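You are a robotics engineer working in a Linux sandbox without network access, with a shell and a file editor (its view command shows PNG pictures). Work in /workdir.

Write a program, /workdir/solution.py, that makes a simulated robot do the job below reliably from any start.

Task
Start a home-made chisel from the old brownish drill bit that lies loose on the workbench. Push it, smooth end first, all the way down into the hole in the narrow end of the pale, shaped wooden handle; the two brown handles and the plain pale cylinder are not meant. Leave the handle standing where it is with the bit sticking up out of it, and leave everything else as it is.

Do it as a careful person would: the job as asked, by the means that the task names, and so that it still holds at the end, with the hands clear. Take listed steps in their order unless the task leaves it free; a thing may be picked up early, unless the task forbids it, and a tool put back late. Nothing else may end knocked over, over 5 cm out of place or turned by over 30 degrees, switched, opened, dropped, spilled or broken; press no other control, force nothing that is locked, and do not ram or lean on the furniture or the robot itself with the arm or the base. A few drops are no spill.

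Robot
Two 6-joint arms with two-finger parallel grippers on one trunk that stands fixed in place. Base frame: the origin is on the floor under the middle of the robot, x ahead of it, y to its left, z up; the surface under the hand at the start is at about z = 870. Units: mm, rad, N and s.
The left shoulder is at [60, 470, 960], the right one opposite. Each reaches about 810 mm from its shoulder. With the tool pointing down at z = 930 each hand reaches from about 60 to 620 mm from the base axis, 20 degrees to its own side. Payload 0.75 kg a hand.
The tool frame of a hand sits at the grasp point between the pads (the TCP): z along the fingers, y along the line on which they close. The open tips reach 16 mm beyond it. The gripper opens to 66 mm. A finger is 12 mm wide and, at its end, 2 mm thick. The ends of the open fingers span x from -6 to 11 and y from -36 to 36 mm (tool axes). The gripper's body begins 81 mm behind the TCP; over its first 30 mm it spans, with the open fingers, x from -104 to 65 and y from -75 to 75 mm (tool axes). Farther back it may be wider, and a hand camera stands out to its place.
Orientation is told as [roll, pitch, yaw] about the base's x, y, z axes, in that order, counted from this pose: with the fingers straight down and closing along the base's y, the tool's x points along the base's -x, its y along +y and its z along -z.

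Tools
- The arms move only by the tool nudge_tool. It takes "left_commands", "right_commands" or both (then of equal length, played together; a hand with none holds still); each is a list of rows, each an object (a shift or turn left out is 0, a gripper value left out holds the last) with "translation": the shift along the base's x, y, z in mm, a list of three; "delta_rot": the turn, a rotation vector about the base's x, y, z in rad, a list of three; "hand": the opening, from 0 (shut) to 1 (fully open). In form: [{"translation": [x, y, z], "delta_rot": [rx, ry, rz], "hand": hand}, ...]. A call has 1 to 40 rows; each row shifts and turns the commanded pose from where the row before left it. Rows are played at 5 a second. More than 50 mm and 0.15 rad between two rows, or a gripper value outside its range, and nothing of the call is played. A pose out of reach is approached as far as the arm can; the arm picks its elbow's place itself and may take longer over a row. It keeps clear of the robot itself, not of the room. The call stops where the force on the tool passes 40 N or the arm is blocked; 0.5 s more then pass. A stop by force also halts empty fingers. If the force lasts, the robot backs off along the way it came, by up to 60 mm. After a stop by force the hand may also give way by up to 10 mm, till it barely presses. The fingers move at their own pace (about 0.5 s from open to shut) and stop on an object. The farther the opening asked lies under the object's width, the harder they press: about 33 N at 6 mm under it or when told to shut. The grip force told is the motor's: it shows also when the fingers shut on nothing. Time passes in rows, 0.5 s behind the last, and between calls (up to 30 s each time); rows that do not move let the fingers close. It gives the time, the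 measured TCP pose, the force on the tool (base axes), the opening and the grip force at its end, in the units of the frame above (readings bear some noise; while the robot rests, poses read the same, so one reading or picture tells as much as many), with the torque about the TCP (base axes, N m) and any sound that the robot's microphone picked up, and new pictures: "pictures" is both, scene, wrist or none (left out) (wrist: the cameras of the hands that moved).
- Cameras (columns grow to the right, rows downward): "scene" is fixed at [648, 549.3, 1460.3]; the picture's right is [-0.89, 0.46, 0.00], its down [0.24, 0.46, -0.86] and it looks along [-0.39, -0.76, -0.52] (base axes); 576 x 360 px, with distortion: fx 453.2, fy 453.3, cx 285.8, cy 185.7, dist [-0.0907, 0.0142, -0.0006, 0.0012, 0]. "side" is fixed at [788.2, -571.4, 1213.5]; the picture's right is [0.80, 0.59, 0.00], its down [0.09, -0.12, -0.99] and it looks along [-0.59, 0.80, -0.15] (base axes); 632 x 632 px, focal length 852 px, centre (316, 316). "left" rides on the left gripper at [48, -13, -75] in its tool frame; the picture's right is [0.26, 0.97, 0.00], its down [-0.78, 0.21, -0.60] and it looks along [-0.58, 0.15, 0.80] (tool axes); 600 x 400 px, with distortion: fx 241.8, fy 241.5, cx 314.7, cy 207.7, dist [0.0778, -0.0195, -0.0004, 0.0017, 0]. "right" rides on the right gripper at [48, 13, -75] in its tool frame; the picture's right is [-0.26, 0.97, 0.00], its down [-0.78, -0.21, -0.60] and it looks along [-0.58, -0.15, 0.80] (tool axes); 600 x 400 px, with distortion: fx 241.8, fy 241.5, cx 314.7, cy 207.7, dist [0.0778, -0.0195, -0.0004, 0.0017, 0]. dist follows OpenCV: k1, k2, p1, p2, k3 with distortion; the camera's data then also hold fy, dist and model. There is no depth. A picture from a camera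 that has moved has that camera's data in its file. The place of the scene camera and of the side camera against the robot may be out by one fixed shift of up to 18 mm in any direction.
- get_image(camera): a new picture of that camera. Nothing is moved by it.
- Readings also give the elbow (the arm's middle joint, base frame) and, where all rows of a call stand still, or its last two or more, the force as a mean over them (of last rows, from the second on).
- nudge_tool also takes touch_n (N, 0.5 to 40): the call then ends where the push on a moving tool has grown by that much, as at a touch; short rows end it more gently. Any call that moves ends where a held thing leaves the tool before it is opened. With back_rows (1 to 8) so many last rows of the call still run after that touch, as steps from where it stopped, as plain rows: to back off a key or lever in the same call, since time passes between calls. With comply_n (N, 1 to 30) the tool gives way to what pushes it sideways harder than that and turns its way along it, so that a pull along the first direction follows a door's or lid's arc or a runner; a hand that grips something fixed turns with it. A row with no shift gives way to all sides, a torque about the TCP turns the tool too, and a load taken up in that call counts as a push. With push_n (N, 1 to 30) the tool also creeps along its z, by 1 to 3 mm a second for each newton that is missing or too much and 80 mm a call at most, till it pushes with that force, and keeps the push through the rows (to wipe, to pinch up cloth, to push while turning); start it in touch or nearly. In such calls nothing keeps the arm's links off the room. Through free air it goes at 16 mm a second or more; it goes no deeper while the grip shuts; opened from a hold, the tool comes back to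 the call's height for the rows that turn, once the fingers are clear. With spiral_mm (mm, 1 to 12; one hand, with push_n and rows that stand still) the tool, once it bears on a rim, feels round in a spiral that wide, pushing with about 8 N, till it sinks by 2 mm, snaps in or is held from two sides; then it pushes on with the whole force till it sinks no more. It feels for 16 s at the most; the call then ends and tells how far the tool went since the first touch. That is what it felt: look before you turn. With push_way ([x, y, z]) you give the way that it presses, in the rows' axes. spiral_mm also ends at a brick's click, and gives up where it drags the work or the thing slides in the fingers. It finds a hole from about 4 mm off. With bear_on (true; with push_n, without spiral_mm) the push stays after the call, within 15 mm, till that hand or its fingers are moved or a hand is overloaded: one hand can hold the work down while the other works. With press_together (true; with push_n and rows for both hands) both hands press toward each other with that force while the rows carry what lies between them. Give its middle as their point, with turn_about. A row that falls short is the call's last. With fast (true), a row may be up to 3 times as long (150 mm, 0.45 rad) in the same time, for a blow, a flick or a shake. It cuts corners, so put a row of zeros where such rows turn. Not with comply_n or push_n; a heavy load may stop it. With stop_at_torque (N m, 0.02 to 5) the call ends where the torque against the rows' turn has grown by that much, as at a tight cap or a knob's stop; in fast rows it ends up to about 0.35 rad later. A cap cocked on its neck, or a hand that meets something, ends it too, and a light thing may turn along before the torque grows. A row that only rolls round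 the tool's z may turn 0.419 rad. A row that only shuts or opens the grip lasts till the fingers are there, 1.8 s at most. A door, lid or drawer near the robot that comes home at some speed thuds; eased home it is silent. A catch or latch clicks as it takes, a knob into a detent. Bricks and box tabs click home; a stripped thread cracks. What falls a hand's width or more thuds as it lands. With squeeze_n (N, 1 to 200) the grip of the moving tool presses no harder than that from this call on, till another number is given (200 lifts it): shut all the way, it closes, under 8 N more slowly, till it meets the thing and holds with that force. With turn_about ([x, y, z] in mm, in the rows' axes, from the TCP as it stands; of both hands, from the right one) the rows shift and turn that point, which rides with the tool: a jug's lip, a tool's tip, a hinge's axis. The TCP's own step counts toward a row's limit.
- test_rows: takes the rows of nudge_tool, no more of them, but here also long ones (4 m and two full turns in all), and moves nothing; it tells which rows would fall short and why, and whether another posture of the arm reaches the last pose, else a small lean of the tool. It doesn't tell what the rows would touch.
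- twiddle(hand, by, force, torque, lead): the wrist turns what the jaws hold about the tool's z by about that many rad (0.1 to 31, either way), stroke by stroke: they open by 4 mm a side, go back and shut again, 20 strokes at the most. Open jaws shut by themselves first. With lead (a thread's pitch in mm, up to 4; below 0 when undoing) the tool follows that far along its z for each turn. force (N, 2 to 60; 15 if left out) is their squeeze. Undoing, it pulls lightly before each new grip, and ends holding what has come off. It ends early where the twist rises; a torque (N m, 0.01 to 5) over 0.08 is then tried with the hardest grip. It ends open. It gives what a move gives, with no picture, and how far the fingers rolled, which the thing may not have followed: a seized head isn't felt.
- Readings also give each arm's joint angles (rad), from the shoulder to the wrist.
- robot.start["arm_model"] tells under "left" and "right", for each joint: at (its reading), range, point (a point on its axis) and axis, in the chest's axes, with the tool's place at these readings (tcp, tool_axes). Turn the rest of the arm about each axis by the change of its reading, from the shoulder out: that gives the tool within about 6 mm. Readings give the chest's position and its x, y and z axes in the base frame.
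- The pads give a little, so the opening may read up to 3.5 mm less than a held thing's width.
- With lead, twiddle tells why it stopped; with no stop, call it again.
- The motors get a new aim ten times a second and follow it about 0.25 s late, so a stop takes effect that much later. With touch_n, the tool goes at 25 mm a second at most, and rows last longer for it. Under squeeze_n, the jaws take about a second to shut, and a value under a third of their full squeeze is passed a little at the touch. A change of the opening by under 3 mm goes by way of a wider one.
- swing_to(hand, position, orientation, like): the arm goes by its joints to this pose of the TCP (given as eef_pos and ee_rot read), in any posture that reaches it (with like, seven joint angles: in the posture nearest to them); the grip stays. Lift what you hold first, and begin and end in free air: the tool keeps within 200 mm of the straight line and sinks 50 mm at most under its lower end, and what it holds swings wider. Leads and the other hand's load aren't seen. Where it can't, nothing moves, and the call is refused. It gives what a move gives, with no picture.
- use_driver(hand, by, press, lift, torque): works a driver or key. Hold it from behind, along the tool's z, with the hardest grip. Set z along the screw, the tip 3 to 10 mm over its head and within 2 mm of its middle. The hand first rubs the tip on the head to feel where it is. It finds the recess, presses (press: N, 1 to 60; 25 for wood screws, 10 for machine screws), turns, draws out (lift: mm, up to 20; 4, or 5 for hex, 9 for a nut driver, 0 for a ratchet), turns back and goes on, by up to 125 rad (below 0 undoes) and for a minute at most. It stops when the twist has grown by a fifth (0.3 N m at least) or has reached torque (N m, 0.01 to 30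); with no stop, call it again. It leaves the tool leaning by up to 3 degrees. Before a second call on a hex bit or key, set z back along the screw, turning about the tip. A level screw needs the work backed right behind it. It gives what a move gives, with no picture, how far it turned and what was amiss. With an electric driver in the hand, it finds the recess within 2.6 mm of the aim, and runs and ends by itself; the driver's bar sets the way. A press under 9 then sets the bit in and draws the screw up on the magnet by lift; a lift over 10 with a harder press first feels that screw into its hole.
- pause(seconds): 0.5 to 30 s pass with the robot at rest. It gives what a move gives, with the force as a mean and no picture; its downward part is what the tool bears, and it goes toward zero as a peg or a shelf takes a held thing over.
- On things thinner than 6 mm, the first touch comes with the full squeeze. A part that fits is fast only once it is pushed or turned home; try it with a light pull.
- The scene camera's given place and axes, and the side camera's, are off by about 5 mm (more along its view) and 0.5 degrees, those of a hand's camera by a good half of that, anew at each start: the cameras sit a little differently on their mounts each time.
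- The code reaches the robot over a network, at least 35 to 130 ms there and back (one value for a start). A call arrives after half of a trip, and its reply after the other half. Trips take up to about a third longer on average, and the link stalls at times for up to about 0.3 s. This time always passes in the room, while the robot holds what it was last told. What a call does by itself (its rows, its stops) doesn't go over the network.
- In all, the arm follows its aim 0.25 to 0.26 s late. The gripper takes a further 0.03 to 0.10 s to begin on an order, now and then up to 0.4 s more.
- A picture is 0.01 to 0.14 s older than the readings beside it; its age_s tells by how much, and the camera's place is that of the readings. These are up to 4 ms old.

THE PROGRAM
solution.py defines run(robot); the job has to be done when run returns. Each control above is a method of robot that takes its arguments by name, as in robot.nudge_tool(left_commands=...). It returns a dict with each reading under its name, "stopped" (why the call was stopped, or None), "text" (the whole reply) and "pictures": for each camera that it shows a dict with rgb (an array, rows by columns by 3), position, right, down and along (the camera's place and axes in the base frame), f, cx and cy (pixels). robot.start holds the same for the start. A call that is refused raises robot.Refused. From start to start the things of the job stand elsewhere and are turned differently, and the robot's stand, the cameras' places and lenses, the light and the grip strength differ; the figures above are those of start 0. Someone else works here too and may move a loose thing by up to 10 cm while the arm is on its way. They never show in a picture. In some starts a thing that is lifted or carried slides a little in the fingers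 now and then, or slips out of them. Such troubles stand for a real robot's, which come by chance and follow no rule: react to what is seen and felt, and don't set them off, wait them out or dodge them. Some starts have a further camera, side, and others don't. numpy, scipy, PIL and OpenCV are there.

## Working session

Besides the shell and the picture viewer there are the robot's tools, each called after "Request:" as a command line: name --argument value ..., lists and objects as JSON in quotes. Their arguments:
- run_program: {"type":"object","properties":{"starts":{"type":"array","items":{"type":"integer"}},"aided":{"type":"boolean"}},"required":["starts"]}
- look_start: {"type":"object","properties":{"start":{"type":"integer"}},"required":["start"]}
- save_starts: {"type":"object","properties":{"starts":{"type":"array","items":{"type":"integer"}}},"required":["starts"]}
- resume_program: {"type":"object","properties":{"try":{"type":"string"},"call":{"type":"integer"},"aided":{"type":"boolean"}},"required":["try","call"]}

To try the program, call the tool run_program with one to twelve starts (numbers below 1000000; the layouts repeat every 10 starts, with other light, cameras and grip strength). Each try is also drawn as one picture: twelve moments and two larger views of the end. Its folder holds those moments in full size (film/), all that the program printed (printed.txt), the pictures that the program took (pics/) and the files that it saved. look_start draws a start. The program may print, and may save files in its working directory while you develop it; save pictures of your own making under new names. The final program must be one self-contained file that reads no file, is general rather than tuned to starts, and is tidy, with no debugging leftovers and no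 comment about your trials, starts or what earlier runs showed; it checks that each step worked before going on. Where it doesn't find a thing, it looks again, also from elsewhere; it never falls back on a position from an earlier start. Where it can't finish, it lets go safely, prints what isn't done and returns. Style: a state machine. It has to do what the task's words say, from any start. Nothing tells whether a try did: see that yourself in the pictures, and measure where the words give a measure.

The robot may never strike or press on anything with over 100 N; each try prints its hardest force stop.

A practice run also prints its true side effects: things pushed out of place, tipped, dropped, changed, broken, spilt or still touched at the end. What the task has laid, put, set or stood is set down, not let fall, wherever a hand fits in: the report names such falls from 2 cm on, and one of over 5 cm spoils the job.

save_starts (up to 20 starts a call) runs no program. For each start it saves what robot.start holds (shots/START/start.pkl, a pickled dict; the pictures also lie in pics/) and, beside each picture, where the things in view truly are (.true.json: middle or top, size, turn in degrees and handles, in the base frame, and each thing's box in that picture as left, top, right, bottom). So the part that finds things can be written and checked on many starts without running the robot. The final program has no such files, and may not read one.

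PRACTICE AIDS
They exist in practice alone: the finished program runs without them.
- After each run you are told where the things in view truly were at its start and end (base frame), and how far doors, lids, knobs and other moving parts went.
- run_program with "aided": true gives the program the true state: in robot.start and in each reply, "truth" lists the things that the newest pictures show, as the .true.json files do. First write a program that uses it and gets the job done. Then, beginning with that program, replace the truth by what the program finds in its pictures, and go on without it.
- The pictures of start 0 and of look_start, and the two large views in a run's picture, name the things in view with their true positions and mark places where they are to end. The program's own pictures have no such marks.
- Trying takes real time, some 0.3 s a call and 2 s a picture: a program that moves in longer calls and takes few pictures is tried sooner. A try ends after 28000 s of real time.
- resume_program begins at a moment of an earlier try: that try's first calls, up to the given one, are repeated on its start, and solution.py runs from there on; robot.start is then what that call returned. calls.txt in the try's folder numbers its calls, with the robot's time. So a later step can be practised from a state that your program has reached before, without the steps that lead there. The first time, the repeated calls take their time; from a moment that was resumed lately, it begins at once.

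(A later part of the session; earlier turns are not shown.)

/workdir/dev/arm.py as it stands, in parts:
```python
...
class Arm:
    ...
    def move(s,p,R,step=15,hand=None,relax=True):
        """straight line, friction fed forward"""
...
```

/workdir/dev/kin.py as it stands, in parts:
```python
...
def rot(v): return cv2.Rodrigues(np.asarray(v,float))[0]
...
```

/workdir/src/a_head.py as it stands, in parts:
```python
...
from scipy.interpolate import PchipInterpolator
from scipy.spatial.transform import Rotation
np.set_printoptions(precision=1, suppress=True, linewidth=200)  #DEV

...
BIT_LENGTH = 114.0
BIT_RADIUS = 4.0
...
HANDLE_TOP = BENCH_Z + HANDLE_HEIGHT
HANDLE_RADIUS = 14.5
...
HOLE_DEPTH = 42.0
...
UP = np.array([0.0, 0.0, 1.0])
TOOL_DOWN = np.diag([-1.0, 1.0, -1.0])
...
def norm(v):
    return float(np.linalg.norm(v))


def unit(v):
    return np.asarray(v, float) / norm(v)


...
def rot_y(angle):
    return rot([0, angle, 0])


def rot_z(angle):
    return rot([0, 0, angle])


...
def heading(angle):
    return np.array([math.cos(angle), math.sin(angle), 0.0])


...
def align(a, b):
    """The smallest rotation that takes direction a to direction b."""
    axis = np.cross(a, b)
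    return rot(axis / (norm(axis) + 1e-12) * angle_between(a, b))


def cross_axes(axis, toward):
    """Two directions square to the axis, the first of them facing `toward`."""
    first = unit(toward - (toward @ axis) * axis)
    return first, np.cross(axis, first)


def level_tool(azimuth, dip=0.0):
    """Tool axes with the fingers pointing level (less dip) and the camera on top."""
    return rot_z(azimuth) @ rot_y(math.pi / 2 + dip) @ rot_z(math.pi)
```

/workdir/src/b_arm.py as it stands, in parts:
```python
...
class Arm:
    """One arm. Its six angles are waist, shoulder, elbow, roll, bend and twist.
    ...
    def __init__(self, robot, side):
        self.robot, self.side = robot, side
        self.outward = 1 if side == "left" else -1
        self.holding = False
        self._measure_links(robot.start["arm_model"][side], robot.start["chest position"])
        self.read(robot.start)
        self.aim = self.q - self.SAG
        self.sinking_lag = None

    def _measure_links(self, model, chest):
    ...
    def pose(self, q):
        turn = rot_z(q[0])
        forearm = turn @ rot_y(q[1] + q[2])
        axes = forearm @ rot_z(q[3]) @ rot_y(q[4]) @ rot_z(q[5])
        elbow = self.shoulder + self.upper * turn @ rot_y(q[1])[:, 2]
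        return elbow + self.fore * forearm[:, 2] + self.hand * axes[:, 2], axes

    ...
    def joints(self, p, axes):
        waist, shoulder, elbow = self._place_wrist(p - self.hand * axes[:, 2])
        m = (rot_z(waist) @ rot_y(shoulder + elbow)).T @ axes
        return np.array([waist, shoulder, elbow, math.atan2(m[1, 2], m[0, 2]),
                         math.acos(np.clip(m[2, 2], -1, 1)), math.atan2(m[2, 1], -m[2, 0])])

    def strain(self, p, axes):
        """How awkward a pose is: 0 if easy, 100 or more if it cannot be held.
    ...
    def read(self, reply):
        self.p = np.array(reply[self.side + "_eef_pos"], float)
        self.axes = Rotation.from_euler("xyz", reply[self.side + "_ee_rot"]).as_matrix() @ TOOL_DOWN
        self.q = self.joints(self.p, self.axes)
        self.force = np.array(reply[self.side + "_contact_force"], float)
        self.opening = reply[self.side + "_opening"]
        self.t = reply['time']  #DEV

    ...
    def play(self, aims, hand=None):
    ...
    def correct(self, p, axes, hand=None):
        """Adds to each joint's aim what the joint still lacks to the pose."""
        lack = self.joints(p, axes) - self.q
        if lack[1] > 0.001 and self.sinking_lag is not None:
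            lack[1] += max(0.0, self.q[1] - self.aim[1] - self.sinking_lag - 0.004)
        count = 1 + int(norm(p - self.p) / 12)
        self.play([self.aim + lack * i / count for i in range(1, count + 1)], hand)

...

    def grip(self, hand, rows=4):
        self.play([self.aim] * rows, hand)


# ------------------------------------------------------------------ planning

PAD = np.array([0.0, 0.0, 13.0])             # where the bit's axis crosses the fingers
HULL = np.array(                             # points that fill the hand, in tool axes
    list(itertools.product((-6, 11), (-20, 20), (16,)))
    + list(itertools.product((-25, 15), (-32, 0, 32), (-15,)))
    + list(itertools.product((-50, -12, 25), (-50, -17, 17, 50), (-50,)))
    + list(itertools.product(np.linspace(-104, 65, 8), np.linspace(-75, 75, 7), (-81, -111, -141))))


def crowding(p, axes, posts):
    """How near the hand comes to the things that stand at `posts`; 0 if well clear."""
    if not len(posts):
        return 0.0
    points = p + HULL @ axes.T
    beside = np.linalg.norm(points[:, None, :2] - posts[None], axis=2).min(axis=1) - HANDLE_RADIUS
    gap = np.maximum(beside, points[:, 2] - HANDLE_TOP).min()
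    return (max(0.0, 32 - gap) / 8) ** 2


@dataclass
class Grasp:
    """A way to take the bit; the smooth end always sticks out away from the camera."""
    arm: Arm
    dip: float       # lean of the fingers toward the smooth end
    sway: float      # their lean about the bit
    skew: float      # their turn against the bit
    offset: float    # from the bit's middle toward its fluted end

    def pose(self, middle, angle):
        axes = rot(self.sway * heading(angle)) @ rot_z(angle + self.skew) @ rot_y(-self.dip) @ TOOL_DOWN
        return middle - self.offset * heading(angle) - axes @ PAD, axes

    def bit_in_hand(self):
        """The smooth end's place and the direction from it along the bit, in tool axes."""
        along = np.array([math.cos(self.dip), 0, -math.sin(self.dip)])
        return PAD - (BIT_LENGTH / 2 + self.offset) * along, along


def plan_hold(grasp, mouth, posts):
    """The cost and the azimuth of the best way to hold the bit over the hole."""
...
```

```bash
cd /workdir/src; cat > c_vision.py <<'E'
# ------------------------------------------------------------------ pictures

def sample(image, pixels):
    """The image at these pixels; 0 outside it."""
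    pixels = np.nan_to_num(pixels, nan=-10).astype(np.float32)
    grid = pixels if pixels.ndim == 3 else pixels.reshape(1, -1, 2)
    values = cv2.remap(image, grid[..., 0], grid[..., 1], cv2.INTER_LINEAR)
    return values.reshape(pixels.shape[:-1] + image.shape[2:])


def blur(image, sigma):
    return cv2.GaussianBlur(image, (0, 0), sigma)


def opponent(rgb):
    """Brightness, redness and yellowness."""
    return np.stack([rgb.mean(axis=-1), rgb[..., 0] - rgb[..., 1], rgb[..., 1] - rgb[..., 2]], axis=-1)


class View:
    """A picture and the camera that took it."""

    def __init__(self, picture):
        self.picture = picture  #DEV
        self.eye = np.array(picture["position"], float)
        self.axes = Rotation.from_matrix(
            np.column_stack([picture["right"], picture["down"], picture["along"]])).as_matrix()
        self.lens = np.array([[picture["f"], 0, picture["cx"]],
                              [0, picture.get("fy", picture["f"]), picture["cy"]], [0, 0, 1]])
        self.dist = np.array(picture.get("dist", np.zeros(5)), float)
        rgb = picture["rgb"].astype(np.float32) + 8
        self.colour = opponent(rgb) * np.float32([1, 1.5, 1.5])
        self.log = opponent(np.log(rgb))
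        self.grey = np.ascontiguousarray(self.log[..., 0])
        self.bench = self._bench_colour()
        self._edges = []

    def _bench_colour(self):
        grid = np.arange(-120.0, 121.0, 12.0)
        colours = self.strip(self.log, WORK_CENTRE, 0, grid, 2 * grid).reshape(-1, 3)
        colours = colours[colours[:, 0] > 2.2]
        if len(colours) < 30:
            colours = self.log.reshape(-1, 3)[::37]
        return np.median(colours[colours[:, 0] >= np.percentile(colours[:, 0], 80) - 0.15], axis=0)

    def project(self, points):
        """Pixels of points; NaN for those behind the camera or far to its side."""
        local = (points - self.eye) @ self.axes
        depth = np.where(local[..., 2] > 1, local[..., 2], np.nan)
        x, y = local[..., 0] / depth, local[..., 1] / depth
        r2 = np.where(x * x + y * y < 3, x * x + y * y, np.nan)
        k1, k2, p1, p2, k3 = self.dist
        gain = 1 + r2 * (k1 + r2 * (k2 + r2 * k3))
        bent = np.stack([x * gain + 2 * p1 * x * y + p2 * (r2 + 2 * x * x),
                         y * gain + 2 * p2 * x * y + p1 * (r2 + 2 * y * y)], axis=-1)
        return bent * np.diag(self.lens)[:2] + self.lens[:2, 2]

    def ray(self, pixel):
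        flat = cv2.undistortPoints(np.reshape(pixel, (1, 1, 2)), self.lens, self.dist)
        return self.axes @ unit(np.append(flat, 1))

    def at(self, image, points):
        return sample(image, self.project(points))

    def strip(self, image, middle, angle, along, across):
        """The image laid flat at the height of a lying bit; columns run along `angle`."""
        origin = np.array([middle[0], middle[1], BENCH_Z + BIT_RADIUS])
        return self.at(image, origin + along[None, :, None] * heading(angle)
                       + across[:, None, None] * heading(angle + math.pi / 2))

    def from_handle(self, handle):
        """This view in the handle's frame: origin in the mouth of the hole, z along it."""
        turn = align(handle.axis, UP)
        view = copy.copy(self)
        view.eye, view.axes = turn @ (self.eye - handle.top), turn @ self.axes
        return view

    def edges(self):
        """How much each pixel looks like an edge, for eight directions of its normal."""
        if not self._edges:
            smooth = blur(self.colour, 1.0)
            du, dv = (cv2.Sobel(smooth, cv2.CV_32F, k, 1 - k, scale=1 / 8) for k in (1, 0))
            for angle in np.arange(8) * math.pi / 8:
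                c, s = math.cos(angle), math.sin(angle)
                step = np.linalg.norm(c * du + s * dv, axis=2) - 1.5 * np.linalg.norm(c * dv - s * du, axis=2)
                step = np.clip(step, 0, None) / (smooth[..., 0] + 10)
                self._edges.append(blur(step / (step + 0.03), 1.0))
        return self._edges


# ------------------------------------------------------ the bit on the bench

@dataclass
class Bit:
    middle: np.ndarray
    angle: float         # toward the smooth end
    clarity: float       # how much rougher the fluted half looks than the smooth one
    length: float = 0  #DEV


def dark_bars(view, centre, half, count=6):
    """Middles and angles of the likeliest dark bars of the bit's size."""
    grid = np.arange(-half, half + 1, 2.0)
    pad = int(len(grid) * 0.21)
    plan = np.pad(view.strip(blur(view.grey, 0.6), centre, 0, grid, grid), pad)
    best = np.full((len(grid),) * 2, -1, np.float32)
    angles = np.zeros_like(best)
    for degrees in range(0, 180, 4):
        turn = cv2.getRotationMatrix2D(((len(plan) - 1) / 2,) * 2, degrees, 1)
        core = cv2.blur(cv2.warpAffine(plan, turn, plan.shape), (5, 3))
        groove = np.minimum(np.roll(core, 5, 0), np.roll(core, -5, 0)) - core
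        groove = np.clip(np.where(core > 2.2, groove, 0), 0, 0.35)
        ends = cv2.blur(groove, (11, 1))
        score = cv2.blur(groove, (49, 1)) - 0.3 * (np.roll(ends, 42, 1) + np.roll(ends, -42, 1))
        score = cv2.warpAffine(score, turn, plan.shape, flags=cv2.INTER_LINEAR | cv2.WARP_INVERSE_MAP)
        score = score[pad:-pad, pad:-pad]
        angles[score > best] = math.radians(degrees)
        best = np.maximum(best, score)
    for _ in range(count):
        i, j = np.unravel_index(best.argmax(), best.shape)
        if best[i, j] < 0.15:
            return
        yield np.array([centre[0] + grid[j], centre[1] + grid[i], BENCH_Z + BIT_RADIUS]), float(angles[i, j])
        cv2.circle(best, (int(j), int(i)), 20, -1, -1)


ALONG = np.arange(-100, 100.1, 0.5)
ACROSS = np.arange(-14, 14.1, 0.5)


def trace_bar(view, middle, angle):
    """The middle, angle and length of the dark bar near the given one, or None."""
    for _ in range(3):
        grey = view.strip(view.grey, middle, angle, ALONG, ACROSS)
        beside = np.minimum(grey[:8].mean(axis=0), grey[-8:].mean(axis=0))
        dark = np.clip(beside - grey, 0, 1) * (grey > 2.1)
        profile = ndimage.uniform_filter1d(dark[np.abs(ACROSS) <= BIT_RADIUS].mean(axis=0), 5)
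        profile = ndimage.grey_closing(profile, size=21)
        level = np.median(profile[np.abs(ALONG) < 35])
        if level < 0.12:
            return None
        runs, _ = ndimage.label(profile > 0.4 * level)
        bar = runs == 1 + np.bincount(runs[np.abs(ALONG) < 35])[1:].argmax()
        start, end = ALONG[bar][[0, -1]]
        if end - start < 50:
            return None
        weight = np.clip(dark[:, bar] - 0.3 * level, 1e-6, 0.5 * level)
        slope, offset = np.polyfit(ALONG[bar], ACROSS @ weight / weight.sum(axis=0), 1, w=np.sqrt(weight.sum(axis=0)))
        slide = (start + end) / 2
        middle = middle + slide * heading(angle) + (offset + slope * slide) * heading(angle + math.pi / 2)
        angle += math.atan(slope)
    return middle, angle, end - start


def judge_bar(view, middle, angle, length):
    """The bar as a Bit if it is brown, half fluted and lies in full view on the bench."""
    colours = view.strip(view.log, middle, angle, ALONG, ACROSS)
    grey = colours[..., 0]
    body, core, beside = np.abs(ALONG) < length / 2 - 4, np.abs(ACROSS) <= 2.5, np.abs(ACROSS) >= 10
    ground = np.median(colours[beside][:, body], axis=(0, 1))
    own = np.median(colours[core][:, body], axis=(0, 1)) - ground
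    section = ground[0] - np.median(grey[:, body], axis=1)
    width = 0.5 * np.count_nonzero(section > 0.5 * section[core].mean())
    ripple = np.abs(ndimage.gaussian_filter1d(grey[core], 2) - ndimage.gaussian_filter1d(grey[core], 12))
    rough = [ripple[:, np.abs(side * ALONG / length - 0.27) < 0.13].mean() for side in (-1, 1)]
    beyond = [grey[core][:, np.abs(side * ALONG - length / 2 - 8) < 3] for side in (-1, 1)]
    clarity = max(rough) / (min(rough) + 1e-6)
    if DEBUG: print('    bar', middle, f'{math.degrees(angle):.0f} len {length} w {width} own {own[0]:.2f} {own[1] + own[2]:.2f} rough {rough[0]:.3f} {rough[1]:.3f} ground {ground[0] - view.bench[0]:.2f} around {np.percentile(np.abs(grey[beside][:, body] - ground[0]), 80):.2f}', [round(float((patch.mean() - ground[0]) / own[0]), 2) for patch in beyond if patch.size])  #DEV
    if (0.85 < length / BIT_LENGTH < 1.2 and 6 <= width <= 18 and own[1] + own[2] > 0.04
            and max(rough) > 0.06 and clarity > 2.5 and ground[0] > view.bench[0] - 0.6
            and np.percentile(np.abs(grey[beside][:, body] - ground[0]), 70) < 0.25
            and all(patch.mean() - ground[0] > 0.45 * own[0] for patch in beyond)):
        return Bit(middle, angle + math.pi * (rough[1] > rough[0]), clarity, length)
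    return None


def find_bit(view, centre, half):
    bars = (trace_bar(view, *bar) for bar in dark_bars(view, centre, half))
    bits = [judge_bar(view, *bar) for bar in bars if bar]
    return max(filter(None, bits), key=lambda bit: bit.clarity, default=None)


# -------------------------------------------------- outlines of turned shapes
# An outline is an array of rows (point, tangent, outward direction).

def limbs(base, axis, eye, heights, radii, slopes=0.0):
    """Both sides of a turned shape, as seen from the eye."""
    radii, slopes = radii + 0 * heights, slopes + 0 * heights
    sight = eye - base
    front, side = cross_axes(axis, sight)
    cosine = np.clip((radii + slopes * (sight @ axis - heights)) / (sight @ front), -0.99, 0.99)[:, None]
    rows = []
    for sign in (-1, 1):
        out = cosine * front + sign * np.sqrt(1 - cosine ** 2) * side
        rows.append(np.stack([base + heights[:, None] * axis + radii[:, None] * out,
                              axis + slopes[:, None] * out, out], axis=1))
    return np.concatenate(rows)


def arc(centre, axis, eye, radius, degrees):
    """Part of a circle round the axis; 0 degrees faces the eye."""
    front, side = cross_axes(axis, eye - centre)
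    angles = np.radians(degrees)[:, None]
    out = np.cos(angles) * front + np.sin(angles) * side
    return np.stack([centre + radius * out, np.cross(axis, out), out], axis=1)


def in_picture(view, outline):
    """Pixels and outward normals of an outline."""
    points, tangents, outs = outline.transpose(1, 0, 2)
    pixels = view.project(points)
    normals = (view.project(points + 0.1 * tangents) - pixels)[:, ::-1] * [1, -1]
    side = np.sum(normals * (view.project(points + 0.1 * outs) - pixels), axis=1, keepdims=True)
    return pixels, normals * np.sign(side) / np.linalg.norm(normals, axis=1, keepdims=True)


def shifted_mean(images, pixels, span):
    """The mean of each image at its pixel, for all shifts of the pixels up to `span`."""
    total = np.zeros((2 * span + 1, 2 * span + 1), np.float32)
    for image, (u, v) in zip(images, np.round(np.nan_to_num(pixels, nan=-999)).astype(int)):
        left, right = max(u - span, 0), min(u + span + 1, image.shape[1])
        top, bottom = max(v - span, 0), min(v + span + 1, image.shape[0])
        if left < right and top < bottom:
            total[top - v + span:bottom - v + span, left - u + span:right - u + span] += image[top:bottom, left:right]
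    return total / len(pixels)


def outline_match(view, outline, span):
    """How well the outline lies on edges, for all its shifts up to `span` pixels."""
    pixels, normals = in_picture(view, outline)
    directions = np.round(np.nan_to_num(np.arctan2(normals[:, 1], normals[:, 0])) * 8 / math.pi)
    return shifted_mean([view.edges()[int(k) % 8] for k in directions], pixels, span)


def nearest_edges(view, pixels, normals, reach):
    """Along each normal the likeliest edge: its offset, its weight and the colour inside it."""
    steps = np.arange(-reach - 3, reach + 3.1, 0.5)
    lines = pixels[:, None] + steps[None, :, None] * normals[:, None]
    tangents = normals[:, None, ::-1] * [1, -1]
    colours = np.mean([sample(view.colour, lines + k * tangents) for k in (-0.8, 0, 0.8)], axis=0)
    slope = 2 * np.linalg.norm(ndimage.gaussian_filter1d(colours, 1.5, axis=1, order=1, mode="nearest"), axis=2)
    contrast = slope / (ndimage.uniform_filter1d(colours[..., 0], 7, axis=1) + 10)
    peaks = (slope >= np.roll(slope, 1, 1)) & (slope > np.roll(slope, -1, 1)) & (np.abs(steps) <= reach)
    merit = peaks * contrast / (contrast + 0.06) * np.exp(-0.5 * (steps / (0.6 * reach)) ** 2)
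    i, k = np.arange(len(pixels)), np.clip(merit.argmax(axis=1), 5, len(steps) - 6)
    before, peak, after = slope[i, k - 1], slope[i, k], slope[i, k + 1]
    offsets = steps[k] + 0.25 * (before - after) / np.minimum(before - 2 * peak + after, -1e-6)
    found = (merit.max(axis=1) > 0) & (colours[..., 0].min(axis=1) > 7)
    return np.where(found, offsets, 0), found * contrast[i, k] ** 2 / (contrast[i, k] ** 2 + 0.04 ** 2), colours[i, k - 5]


def fit_outline(views, outline, own_colour, point, axis, slack, reaches):
    """Moves a turned shape till its outline lies on the edges in all views.

    Gives its point, its axis and, view by view, which outline points have an edge.
    """
    leans = np.array(cross_axes(axis, np.array([1.0, 0.0, 0.0])))
    stiffness = np.diag(np.array([1, 1, 1, 200, 200]) / slack) ** 2
    nudges = np.diag([0.05, 0.05, 0.05, 5e-4, 5e-4])

    def shape(change, view):
        return outline(point + change[:3], unit(axis + change[3:] @ leans), view.eye)

    change = np.zeros(5)
    for reach in reaches:
        terms = []
        for view in views:
            pixels, normals = in_picture(view, shape(change, view))
            offsets, weights, inside = nearest_edges(view, pixels, normals, reach)
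            slopes = [np.sum((view.project(shape(change + nudge, view)[:, 0]) - pixels) * normals, axis=1) / nudge.sum()
                      for nudge in nudges]
            terms.append((np.nan_to_num(np.transpose(slopes)), offsets, weights * own_colour(inside)))
            view.fit = (pixels, normals, offsets, terms[-1][2])  #DEV
        slopes, offsets, weights = map(np.concatenate, zip(*terms))
        step = np.zeros(5)
        for scale in reach * np.array([0.6, 0.3, 0.2, 0.2]):
            trust = weights / (1 + ((offsets - slopes @ step) / scale) ** 2) ** 2
            step = np.linalg.solve(slopes.T * trust @ slopes + stiffness, slopes.T @ (trust * offsets) - stiffness @ change)
        change += step
    hits = [(weights > 0.4) & (np.abs(offsets) < 1.0) for _, offsets, weights in terms]
    return point + change[:3], unit(axis + change[3:] @ leans), hits


# ------------------------------------------------------------------- handles

@dataclass
class Handle:
    top: np.ndarray
    axis: np.ndarray
    shaped: bool         # has the outline of a turned handle
    pale: bool
    bored: bool          # shows a hole of the bit's size
    wood: np.ndarray     # its colour
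    info: str = ''  #DEV


def standing_things(view, centre, half, count=8):
    """Foot, score and colour of whatever looks like a handle-high piece of wood."""
    colour = blur(view.log, 0.8) - view.bench
    warmth = colour[..., 2] + 0.5 * np.clip(colour[..., 1], 0, 0.2)
    wood = np.clip((warmth - 0.08) / 0.1, 0, 1) * np.clip((colour[..., 1] + 0.06) / 0.04, 0, 1)
    image = np.dstack([colour * [1, 5, 5], wood]).astype(np.float32)
    grid = np.arange(-half, half + 1, 3.0)
    feet = np.stack(np.broadcast_arrays(centre[0] + grid[None, :], centre[1] + grid[:, None], BENCH_Z), axis=-1)
    away = (feet - view.eye) * [1, 1, 0]
    away /= np.linalg.norm(away, axis=-1, keepdims=True) + 1e-6
    aside = np.cross(away, UP)

    def at(height, side=0, behind=0):
        return view.at(image, feet + height * UP + side * aside + behind * away)

    def differs(other, weights=(1, 1, 1)):
        return np.clip(np.linalg.norm((own - other)[..., :3] * weights, axis=-1), 0, 0.7)

    heights = np.arange(8, 125, 14)
    inside = np.array([(at(z, -4) + at(z, 4)) / 2 for z in heights])
    own = np.median(inside, axis=0)
    sides = np.mean([differs(at(z, side)) for z in heights for side in (-22, 22)], axis=0)
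    uneven = np.mean([differs(part, (0.5, 1, 1)) for part in inside], axis=0)
    ends = ((differs(at(0, 0, -23)) + differs(at(HANDLE_HEIGHT + 6, 0, 19))) / 2
            - (differs(at(3, 0, -5)) + differs(at(HANDLE_HEIGHT - 10, 0, -6))) / 4)
    score = blur(((sides - uneven + 0.4 * ends) * inside[..., 3].mean(axis=0)).astype(np.float32), 1.0)
    things = []
    while len(things) < count and score.max() > 0.3:
        spot = np.unravel_index(score.argmax(), score.shape)
        things.append((feet[spot], float(score[spot]), own[spot][:3] / [1, 5, 5]))
        score[np.hypot((feet - feet[spot]) @ away[spot] / 2, (feet - feet[spot]) @ aside[spot]) < 24] = 0
    return things


RIM_POINTS = 24
TOP_POINTS = 43


def handle_outline(top, axis, eye):
    """The rim of the hole, then the neck, the body and the foot."""
    foot, heights = top - HANDLE_HEIGHT * axis, np.arange(5, 124, 3.0)
    return np.concatenate([
        arc(top, axis, eye, HOLE_RADIUS, np.arange(0, 360, 360 / RIM_POINTS)) * [[1], [1], [-1]],
        arc(top, axis, eye, NECK_RADIUS, np.arange(96, 265, 12)),
        limbs(top, axis, eye, np.array([-4, -1.5]), NECK_RADIUS),
        limbs(foot, axis, eye, heights, HANDLE_PROFILE(heights), HANDLE_PROFILE(heights, 1)),
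        arc(foot, axis, eye, HANDLE_PROFILE(0), np.arange(-72, 73, 12))])


def snap_handle(view, top, axis, slack):
    """The pose within about `slack` of the given one whose outline matches best."""
    sight = top - view.eye
    span = int(np.clip(0.6 * slack * view.lens[0, 0] / norm(sight), 3, 16))
    pit = np.clip(blur(view.grey, 4) - blur(view.grey, 1.2), 0, 0.25)
    options = []
    for deeper, tilt in itertools.product(np.linspace(-slack, slack, 5), np.linspace(-slack, slack, 5) / 250):
        point, leaning = top + deeper * unit(sight), rot(tilt * unit(sight)) @ axis
        outline, pixel = handle_outline(point, leaning, view.eye), view.project(point)
        score = (outline_match(view, outline[RIM_POINTS:], span) + 0.4 * outline_match(view, outline[:TOP_POINTS], span)
                 + 0.6 * shifted_mean([pit], pixel[None], span))
        _, best, _, shift = cv2.minMaxLoc(score)
        turn = align(sight, view.ray(pixel + shift - span))
        options.append((best, view.eye + turn @ (point - view.eye), turn @ leaning))
    return max(options, key=lambda option: option[0])[1:]


def fit_handle(view, top, axis, slack):
    """The handle that stands within about `slack` of the given pose."""
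    top, axis, (hits,) = fit_outline([view], handle_outline, lambda inside: inside[:, 2] > 0.12 * inside[:, 0],
                                     *snap_handle(view, top, axis, slack), slack, (3, 3, 2, 2, 2))
    ring = arc(top, axis, view.eye, 1.0, np.arange(0, 360, 30))[:, 2]
    hole, face = (view.at(view.colour, top + radius * ring)[:, 0].mean() for radius in (2.0, 7.3))
    body = np.concatenate([arc(top - depth * axis, axis, view.eye, 12, np.arange(-40, 41, 20))[:, 0]
                           for depth in range(25, 125, 8)])
    wood = np.median(view.at(view.log, body), axis=0)
    _, redness, yellowness = wood - view.bench
    info = f'outline {hits[RIM_POINTS:].mean():.2f} rim {hits[:RIM_POINTS].mean():.2f} hole {hole / max(face, 1):.2f} tint {yellowness - redness:.2f} bright {wood[0] - view.bench[0]:.2f}'  #DEV
    return Handle(top, axis, shaped=hits[RIM_POINTS:].mean() > 0.6, pale=yellowness - redness > 0.05,
                  bored=hits[:RIM_POINTS].mean() > 0.7 and hole < 0.75 * face, wood=wood
                  , info=info  #DEV
                  )


def find_handles(view, centre, half):
    """The pale, bored handle or None, and the places of all standing things."""
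    wanted, posts = None, []
    for foot, score, (_, redness, yellowness) in standing_things(view, centre, half):
        if wanted is None and yellowness - redness > 0.03:
            handle = fit_handle(view, foot + HANDLE_HEIGHT * UP, UP, 25)
            if DEBUG: print('    handle', handle.top, f'{score:.2f}', handle.info)  #DEV
            if handle.shaped and handle.pale and handle.bored:
                wanted, score = handle, 1.0
        if score > 0.55:
            posts.append(foot[:2])
    return wanted, np.reshape(posts, (-1, 2))


# ----------------------------------------------------- the bit over the hole

CAP_POINTS = 9


def shank_outline(tip, axis, eye):
    """The smooth end, then the two sides of the shank."""
    return np.concatenate([arc(tip, axis, eye, BIT_RADIUS, np.linspace(-60, 60, CAP_POINTS)),
                           limbs(tip, axis, eye, np.arange(1.5, SHANK_LENGTH, 1.5), BIT_RADIUS)])
E
```

```text
(no output)
```

```bash
cd /workdir/src; python3 - <<'E'
s=open('b_arm.py').read()
i=s.index('# ------------------------------------------------------------------ planning')
head=s[:i]
head=head.replace('''    def grip(self, hand, rows=4):
        self.play([self.aim] * rows, hand)
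''','''    def press(self, p, axes, way, reach, step=3.0):
        """Steps along the line through p, at most `reach` past p; True if held up before."""
        gone = [(self.p - p) @ way]
        for _ in range(60):
            if gone[-1] >= reach:
                return False
            self.correct(p + (gone[-1] + step) * way, axes)
            gone.append((self.p - p) @ way)
            print(f'     press {gone[-1]:.1f}', self.p - p - gone[-1] * way, 'F', self.force, 'lag', (1000 * (self.q - self.aim)).round())  #DEV
            if len(gone) > 3 and gone[-1] - gone[-4] < 0.6 * step:
                break
        return True

    def ease(self):
        """Raises the aim till the hand no longer presses down."""
        height = self.p[2]
        for _ in range(8):
            self.shift(4 * UP)
            if self.force[2] < -1.5 or self.p[2] > height + 0.4:
                break

    def grip(self, hand):
        self.play([self.aim] * 4, hand)
''')
head=head.replace('''        self.aim = self.q - self.SAG
        self.sinking_lag = None
''','''        self.eye = self.axes.T @ (robot.start["pictures"][side]["position"] - self.p)
        self.aim = self.q - self.SAG
        self.sinking_lag = None
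''')
plan='''# ------------------------------------------------------------------ planning

PAD = np.array([0.0, 0.0, 13.0])             # where the bit's axis crosses the fingers
HOVER = 45.0                                 # height of the bit over the hole until it has been seen
VIEW_DIP = math.radians(25)                  # keeps the watching hand above all that stands about


def block(xs, ys, zs):
    sides = [np.linspace(low, high, 1 + math.ceil((high - low) / 22)) for low, high in (xs, ys, zs)]
    return list(itertools.product(*sides))


def hand_points(opening):
    """Points that fill the hand, in tool axes: body, housing, camera and fingers."""
    points = (block((-40, 40), (-75, 75), (-111, -81)) + block((-110, -40), (-40, 40), (-150, -95))
              + block((40, 65), (-30, 30), (-95, -60)))
    for share in np.linspace(0, 1, 5):
        half, z = opening / 2 + 3 + 27 * share, 16 - 75 * share
        points += block((-6 - 14 * share, 11 + 9 * share), (-half, half), (z, z))
    return np.array(points)


OPEN_HAND, SHUT_HAND = hand_points(66), hand_points(2 * BIT_RADIUS)


def tightness(gap, wanted):
    return (max(0.0, wanted - gap) / 8) ** 2


def crowding(points, posts):
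    """How near these points come to the things that stand at `posts`; 0 if well clear."""
    if not len(posts):
        return 0.0
    beside = cdist(points[:, :2], posts).min(axis=1) - HANDLE_RADIUS
    return tightness(np.maximum(beside, points[:, 2] - HANDLE_TOP).min(), 32)


def other_posts(posts, mouth):
    return posts[np.linalg.norm(posts - mouth[:2], axis=1) > 40]


@dataclass
class Grasp:
    """A way to take the bit; the smooth end always sticks out away from the camera."""
    arm: Arm
    dip: float       # lean of the fingers toward the smooth end
    sway: float      # their lean about the bit
    skew: float      # their turn against the bit
    offset: float    # from the bit's middle toward its fluted end

    def pose(self, bit):
        along = heading(bit.angle)
        axes = rot(self.sway * along) @ rot_z(bit.angle + self.skew) @ rot_y(-self.dip) @ TOOL_DOWN
        return bit.middle - self.offset * along - axes @ PAD, axes

    def cost(self, bit, posts):
        p, axes = self.pose(bit)
        return (self.arm.strain(p, axes) + crowding(p + OPEN_HAND @ axes.T, posts) + (self.dip / 0.35) ** 2
                + (self.sway / 0.16) ** 2 + (self.skew / 0.15) ** 2 + ((self.offset - 20) / 20) ** 2)

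    def bit_in_hand(self):
        """The smooth end's place and the direction from it along the bit, in tool axes."""
        along = np.array([math.cos(self.dip), 0, -math.sin(self.dip)])
        return PAD - (BIT_LENGTH / 2 + self.offset) * along, along

    def hold(self, mouth, azimuth, height):
        """The pose that has the bit upright, its smooth end at this height over the mouth."""
        axes = level_tool(azimuth, self.dip)
        return mouth + height * UP - axes @ self.bit_in_hand()[0], axes


def plan_hold(grasp, mouth, posts):
    """The cost and the azimuth of the best way to hold the bit over the hole."""
    options = []
    for slant in np.radians(np.arange(-10, 41, 2.5)):
        azimuth = -grasp.arm.outward * slant
        high, (p, axes) = (grasp.hold(mouth, azimuth, height) for height in (HOVER, -HOLE_DEPTH))
        cost = (max(grasp.arm.strain(*high), grasp.arm.strain(p, axes)) + 4 * (slant - 0.6) ** 2
                + crowding(p + SHUT_HAND @ axes.T, other_posts(posts, mouth)))
        options.append((cost, azimuth))
    return min(options)


def plan_grasp(arms, bit, mouth, posts, former=None):
    """The grasp that keeps best clear of things and lets the same hand reach the hole."""
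    options = []
    for arm, dip in itertools.product(arms, np.radians([-15, -7, 0, 8, 16, 24, 32])):
        hold_cost, _ = plan_hold(Grasp(arm, dip, 0, 0, 20), mouth, posts)
        for rest in itertools.product((0, -0.12, 0.12, -0.22, 0.22), (0, -0.15, 0.15), (20, 8, 32)):
            grasp = Grasp(arm, dip, *rest)
            options.append((hold_cost + grasp.cost(bit, posts) - 2 * (grasp == former), grasp))
    return min(options, key=lambda option: option[0])


def view_pose(mouth, azimuth, aside, distance=78.0, height=75.0):
    """A pose that shows the handle between the open fingers, `aside` off their middle."""
    axes = level_tool(azimuth, VIEW_DIP)
    return mouth - distance * heading(azimuth) + aside * axes[:, 1] + height * UP, axes


def plan_views(arm, grasp, hold_azimuth, mouth, posts):
    """Two views of the handle, as far apart as may be; the one farther from the holder first."""
    holds = [grasp.hold(mouth, hold_azimuth, height) for height in (HOVER, 0, -HOLE_DEPTH)]
    holder = np.concatenate([p + SHUT_HAND @ axes.T for p, axes in holds])
    others = other_posts(posts, mouth) - mouth[:2]
    views = []
    for degrees, aside in itertools.product(np.arange(50, 125, 2.5), (-22, 0, 22)):
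        azimuth = hold_azimuth - arm.outward * math.radians(degrees)
        p, axes = view_pose(mouth, azimuth, aside)
        hand = p + OPEN_HAND @ axes.T
        sight = unit((mouth - p - axes @ arm.eye)[:2])
        backdrop = np.any((others @ sight > 0) & (np.abs(others @ [sight[1], -sight[0]]) < 22))
        cost = (0.5 * arm.strain(p, axes) + tightness(cdist(hand, holder).min(), 42) + 0.7 * backdrop
                + tightness(mouth[0] - hand[:, 0].max(), -45))
        views.append((-arm.outward * math.atan2(sight[1], sight[0]), cost, (azimuth, aside)))
    pairs = itertools.combinations(sorted(views, reverse=True), 2)
    far, near = min(pairs, key=lambda pair: pair[0][1] + pair[1][1] + 3 / (pair[0][0] - pair[1][0] + 0.1))
    if DEBUG: print(f'   views {math.degrees(far[2][0]):.0f}/{far[2][1]} cost {far[1]:.1f}, {math.degrees(near[2][0]):.0f}/{near[2][1]} cost {near[1]:.1f} spread {math.degrees(far[0] - near[0]):.0f}')  #DEV
    return [far[2], near[2]]


'''
open('b_arm.py','w').write(head+plan)
s=open('a_head.py').read()
s=s.replace("from scipy.spatial.transform import Rotation\n","from scipy.spatial.distance import cdist\nfrom scipy.spatial.transform import Rotation\nDEBUG = True  #DEV\n")
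open('a_head.py','w').write(s)
E
cat > t_plan.py <<'E'
exec(open('a_head.py').read()); exec(open('b_arm.py').read())
from types import SimpleNamespace as NS
d=pickle.load(open('../shots/0/start.pkl','rb'))
robot=NS(start=d)
L,R=Arm(robot,'left'),Arm(robot,'right')
lay=[(371,70,-27,555,-50),(465,138,65,555,-50),(312,-44,-21,505,-50),(371,87,47,555,-50),(359,91,118,555,0),(392,68,78,555,-50),(501,-57,102,605,-50),(360,6,24,605,-50),(351,157,179,555,-50),(471,142,141,555,0)]
def plan(x,y,a,hx,hy,move=(0,0),views=True):
    posts=np.array([[hx+move[0],hy+move[1]],[hx+5,hy+80],[hx+5,hy-80],[hx+115,hy]],float); mouth=np.r_[posts[0],1010.]
    bit=NS(middle=np.array([x,y,874.]),angle=math.radians(a))
    c,g=plan_grasp((L,R),bit,mouth,posts); hc,az=plan_hold(g,mouth,posts); o=R if g.arm is L else L
    v=plan_views(o,g,az,mouth,posts) if views else []
    p,ax=g.pose(bit)
    return c,f'{x},{y},{a} h {mouth[:2]}: {g.arm.side} cost {c:.1f} dip {math.degrees(g.dip):.0f} sway {g.sway} skew {g.skew} off {g.offset} crowd {crowding(p+OPEN_HAND@ax.T,posts):.1f} q {np.degrees(g.arm.joints(p,ax)).round()} hold {hc:.1f} az {math.degrees(az):.0f} q {np.degrees(g.arm.joints(*g.hold(mouth,az,0))).round()} vq {[np.degrees(o.joints(*view_pose(mouth,*w))).round().astype(int).tolist() for w in v]}'
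if __name__=='__main__':
    t=time.time(); print(L.eye,len(OPEN_HAND))
    for l in lay: print(plan(*l)[1])
    print(time.time()-t)
    for mv in ((-100,0),(-70,70),(-70,-70),(60,40),(60,-40)):
        print(plan(*lay[7],mv)[1]); print(plan(*lay[0],mv)[1])
E
python3 t_plan.py; grep -h -o '"name": "[a-z ]*\(shield\|jig[a-z ]*\)"[^}]*' ../shots/0/pics/*.true.json | sort -u | cut -c1-200
```

```text
[ 47.7 -12.5 -74.5] 341
   views 70/22 cost 0.7, 68/-22 cost 0.3 spread 22
371,70,-27 h [555. -50.]: left cost 0.2 dip -7 sway 0 skew 0 off 20 crowd 0.0 q [-52.  47.  59.  -3.  80. -24.] hold 0.0 az -30 q [-53.  50.  59. 136.  34.  41.] vq [[22, 32, 67, 65, 48, 100], [27, 25, 78, 67, 40, 99]]
   views 70/22 cost 0.7, 68/-22 cost 0.3 spread 22
465,138,65 h [555. -50.]: left cost 0.2 dip -7 sway 0 skew 0 off 20 crowd 0.0 q [ -39.   49.   55.   -7.   74. -102.] hold 0.0 az -30 q [-53.  50.  59. 136.  34.  41.] vq [[22, 32, 67, 65, 48, 100], [27, 25, 78, 67, 40, 99]]
   views -70/-22 cost 0.7, -68/22 cost 0.7 spread 22
312,-44,-21 h [505. -50.]: right cost 0.1 dip 0 sway 0 skew 0 off 20 crowd 0.0 q [62. 43. 66.  0. 71. 83.] hold 0.1 az 28 q [  51.   29.   89. -137.   36.  -37.] vq [[-35, 33, 66, -60, 36, -110], [-42, 28, 74, -58, 28, -113]]
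   views 70/22 cost 0.7, 68/-22 cost 0.3 spread 22
371,87,47 h [555. -50.]: left cost 0.2 dip -7 sway 0 skew 0 off 20 crowd 0.0 q [-50.  43.  66.  -7.  70. -95.] hold 0.0 az -30 q [-53.  50.  59. 136.  34.  41.] vq [[22, 32, 67, 65, 48, 100], [27, 25, 78, 67, 40, 99]]
   views 70/22 cost 0.7, 68/-22 cost 0.3 spread 22
359,91,118 h [555.   0.]: left cost 1.1 dip -7 sway 0 skew -0.15 off 20 crowd 0.0 q [ -51.   40.   71.   -3.   62. -159.] hold 0.0 az -30 q [-49.  43.  72. 147.  37.  30.] vq [[27, 37, 60, 61, 45, 106], [33, 30, 71, 62, 36, 107]]
   views 70/22 cost 0.7, 68/-22 cost 0.3 spread 22
392,68,78 h [555. -50.]: left cost 0.2 dip -7 sway 0 skew 0 off 20 crowd 0.0 q [ -50.   48.   57.   -6.   71. -126.] hold 0.0 az -30 q [-53.  50.  59. 136.  34.  41.] vq [[22, 32, 67, 65, 48, 100], [27, 25, 78, 67, 40, 99]]
   views -70/-22 cost 2.0, -55/-22 cost 2.1 spread 15
501,-57,102 h [605. -50.]: right cost 2.8 dip 8 sway -0.22 skew 0 off 20 crowd 0.2 q [ 41.  54.  48.   1.  63. -62.] hold 0.4 az 18 q [ 46.  42.  62. -99.  29. -76.] vq [[-29, 55, 29, -50, 50, -123], [-35, 43, 50, -38, 29, -137]]
   views -70/-22 cost 2.0, -55/-22 cost 2.1 spread 15
360,6,24 h [605. -50.]: right cost 0.6 dip 8 sway 0 skew 0 off 20 crowd 0.0 q [61. 49. 55. -5. 69. 38.] hold 0.4 az 18 q [ 46.  42.  62. -99.  29. -76.] vq [[-29, 55, 29, -50, 50, -123], [-35, 43, 50, -38, 29, -137]]
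   views 70/22 cost 0.7, 68/-22 cost 0.3 spread 22
351,157,179 h [555. -50.]: left cost 0.2 dip -7 sway 0 skew 0 off 20 crowd 0.0 q [-48.  31.  87.   6.  58. 130.] hold 0.0 az -30 q [-53.  50.  59. 136.  34.  41.] vq [[22, 32, 67, 65, 48, 100], [27, 25, 78, 67, 40, 99]]
   views 70/22 cost 0.7, 60/0 cost 1.0 spread 20
471,142,141 h [555.   0.]: left cost 2.5 dip -15 sway 0.12 skew -0.15 off 20 crowd 0.1 q [ -35.   44.   67.  -12.   56. -162.] hold 0.1 az -28 q [-50.  47.  71. 150.  48.  27.] vq [[27, 37, 60, 61, 45, 106], [34, 29, 73, 58, 28, 114]]
9.826129913330078
   views -72/-22 cost 0.8, -75/22 cost 1.0 spread 17
360,6,24 h [505. -50.]: right cost 0.3 dip 8 sway 0 skew 0 off 20 crowd 0.0 q [61. 49. 55. -5. 69. 38.] hold 0.2 az 22 q [  54.   28.   84. -110.   33.  -61.] vq [[-34, 35, 64, -60, 40, -108], [-38, 31, 70, -63, 38, -106]]
   views 70/22 cost 0.0, 65/-22 cost 0.1 spread 25
371,70,-27 h [455. -50.]: left cost 0.0 dip 0 sway 0 skew 0 off 20 crowd 0.0 q [-53.  42.  67.   0.  71. -26.] hold 0.0 az -35 q [-61.  36.  78. 129.  35.  45.] vq [[27, 15, 91, 71, 41, 93], [36, 8, 100, 70, 28, 99]]
   views -72/-22 cost 0.8, -78/22 cost 0.0 spread 15
360,6,24 h [535.  20.]: right cost 0.3 dip 8 sway 0 skew 0 off 20 crowd 0.0 q [61. 49. 55. -5. 69. 38.] hold 0.1 az 25 q [ 55.  41.  63. -99.  30. -75.] vq [[-25, 33, 66, -64, 48, -101], [-27, 30, 71, -66, 50, -97]]
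   views 70/22 cost 0.0, 72/-22 cost 1.0 spread 17
371,70,-27 h [485.  20.]: left cost 0.3 dip 8 sway 0 skew 0 off 20 crowd 0.0 q [-55.  38.  76.   4.  60. -30.] hold 0.1 az -25 q [-57.  30.  82. 109.  34.  63.] vq [[34, 27, 76, 64, 36, 104], [37, 23, 81, 66, 35, 102]]
   views -72/-22 cost 1.4, -58/-22 cost 1.5 spread 15
360,6,24 h [ 535. -120.]: right cost 0.5 dip 8 sway 0 skew 0 off 20 crowd 0.0 q [61. 49. 55. -5. 69. 38.] hold 0.4 az 18 q [  46.   24.   91. -116.   32.  -56.] vq [[-39, 51, 36, -47, 43, -126], [-45, 42, 51, -27, 25, -150]]
   views 70/22 cost 0.0, 58/-22 cost 1.3 spread 32
371,70,-27 h [ 485. -120.]: left cost 0.2 dip -7 sway 0 skew 0 off 20 crowd 0.0 q [-52.  47.  59.  -3.  80. -24.] hold 0.1 az -38 q [-61.  52.  55. 134.  33.  44.] vq [[16, 16, 91, 71, 51, 88], [28, 4, 105, 72, 28, 97]]
   views -60/-22 cost 2.7, -53/-22 cost 6.9 spread 8
360,6,24 h [665. -10.]: right cost 10.8 dip -7 sway 0.12 skew 0 off 32 crowd 0.0 q [56. 54. 46. 10. 82. 30.] hold 9.9 az 15 q [  45.   63.   33. -112.   33.  -69.] vq [[-26, 56, 26, -44, 46, -130], [-29, 50, 38, -38, 35, -137]]
   views 70/22 cost 0.4, 55/22 cost 1.1 spread 15
371,70,-27 h [615. -10.]: left cost 4.3 dip 8 sway 0 skew 0 off 20 crowd 0.0 q [-55.  38.  76.   4.  60. -30.] hold 4.2 az -20 q [-49.  53.  43.  83.  29.  93.] vq [[23, 49, 40, 56, 52, 113], [29, 38, 59, 50, 31, 123]]
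   views -72/-22 cost 54.3, -63/-22 cost 55.3 spread 10
360,6,24 h [665. -90.]: right cost 2.6 dip 8 sway 0 skew 0 off 20 crowd 0.0 q [61. 49. 55. -5. 69. 38.] hold 2.4 az 10 q [ 41.  48.  50. -89.  31. -86.] vq [[-29, 65, 14, -49, 56, -126], [-32, 64, 14, -38, 47, -138]]
   views -60/-22 cost 12.0, -60/22 cost 23.4 spread 20
371,70,-27 h [615. -90.]: right cost 6.8 dip 8 sway 0.22 skew 0 off 20 crowd 0.0 q [65. 65. 27. -9. 76. 94.] hold 1.8 az 5 q [ 46.  43.  60. -93.  41. -79.] vq [[-36, 56, 27, -35, 40, -141], [-40, 50, 38, -33, 33, -143]]
"name": "boring jig shoe", "centre": [637.0, -310.0, 1004.0], "moves": "slides", "axis": [1.0, 0.0, 0.0], "now": 0.0, "shut_open": [0.0, 5.0]
"name": "boring jig shoe", "centre": [637.0, -310.0, 1004.0], "moves": "slides", "axis": [1.0, 0.0, 0.0], "now": 0.0, "shut_open": [0.0, 5.0], "box": [250, 349, 268, 356]
"name": "boring jig shoe", "centre": [637.0, -310.0, 1004.0], "moves": "slides", "axis": [1.0, 0.0, 0.0], "now": 0.0, "shut_open": [0.0, 5.0], "box": [94, 166, 102, 174]
"name": "boring jig thumbscrew", "centre": [581.0, -310.0, 1004.0], "handles": [[568.0, -310.0, 1004.0]], "moves": "turns", "axis": [1.0, 0.0, 0.0], "pivot": [606.0, -310.0, 1004.0], "now": 0.0, "shut
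"name": "boring jig thumbscrew", "centre": [581.0, -310.0, 1004.0], "handles": [[568.0, -310.0, 1004.0]], "moves": "turns", "axis": [1.0, 0.0, 0.0], "pivot": [606.0, -310.0, 1004.0], "now": 0.0, "shut
"name": "boring jig thumbscrew", "centre": [581.0, -310.0, 1004.0], "handles": [[568.0, -310.0, 1004.0]], "moves": "turns", "axis": [1.0, 0.0, 0.0], "pivot": [606.0, -310.0, 1004.0], "now": 0.0, "shut
"name": "right eye shield", "centre": [670.0, 115.0, 1099.0], "handles": [[638.0, 115.0, 1099.0]], "moves": "turns", "axis": [0.0, 1.0, 0.0], "pivot": [708.0, 115.0, 1098.0], "now": -0.0, "shut_open":
"name": "right eye shield", "centre": [670.0, 115.0, 1099.0], "handles": [[638.0, 115.0, 1099.0]], "moves": "turns", "axis": [0.0, 1.0, 0.0], "pivot": [708.0, 115.0, 1098.0], "now": -0.0, "shut_open":
"name": "right eye shield", "centre": [670.0, 115.0, 1099.0], "handles": [[638.0, 115.0, 1099.0]], "moves": "turns", "axis": [0.0, 1.0, 0.0], "pivot": [708.0, 115.0, 1098.0], "now": -0.0, "shut_open":
```

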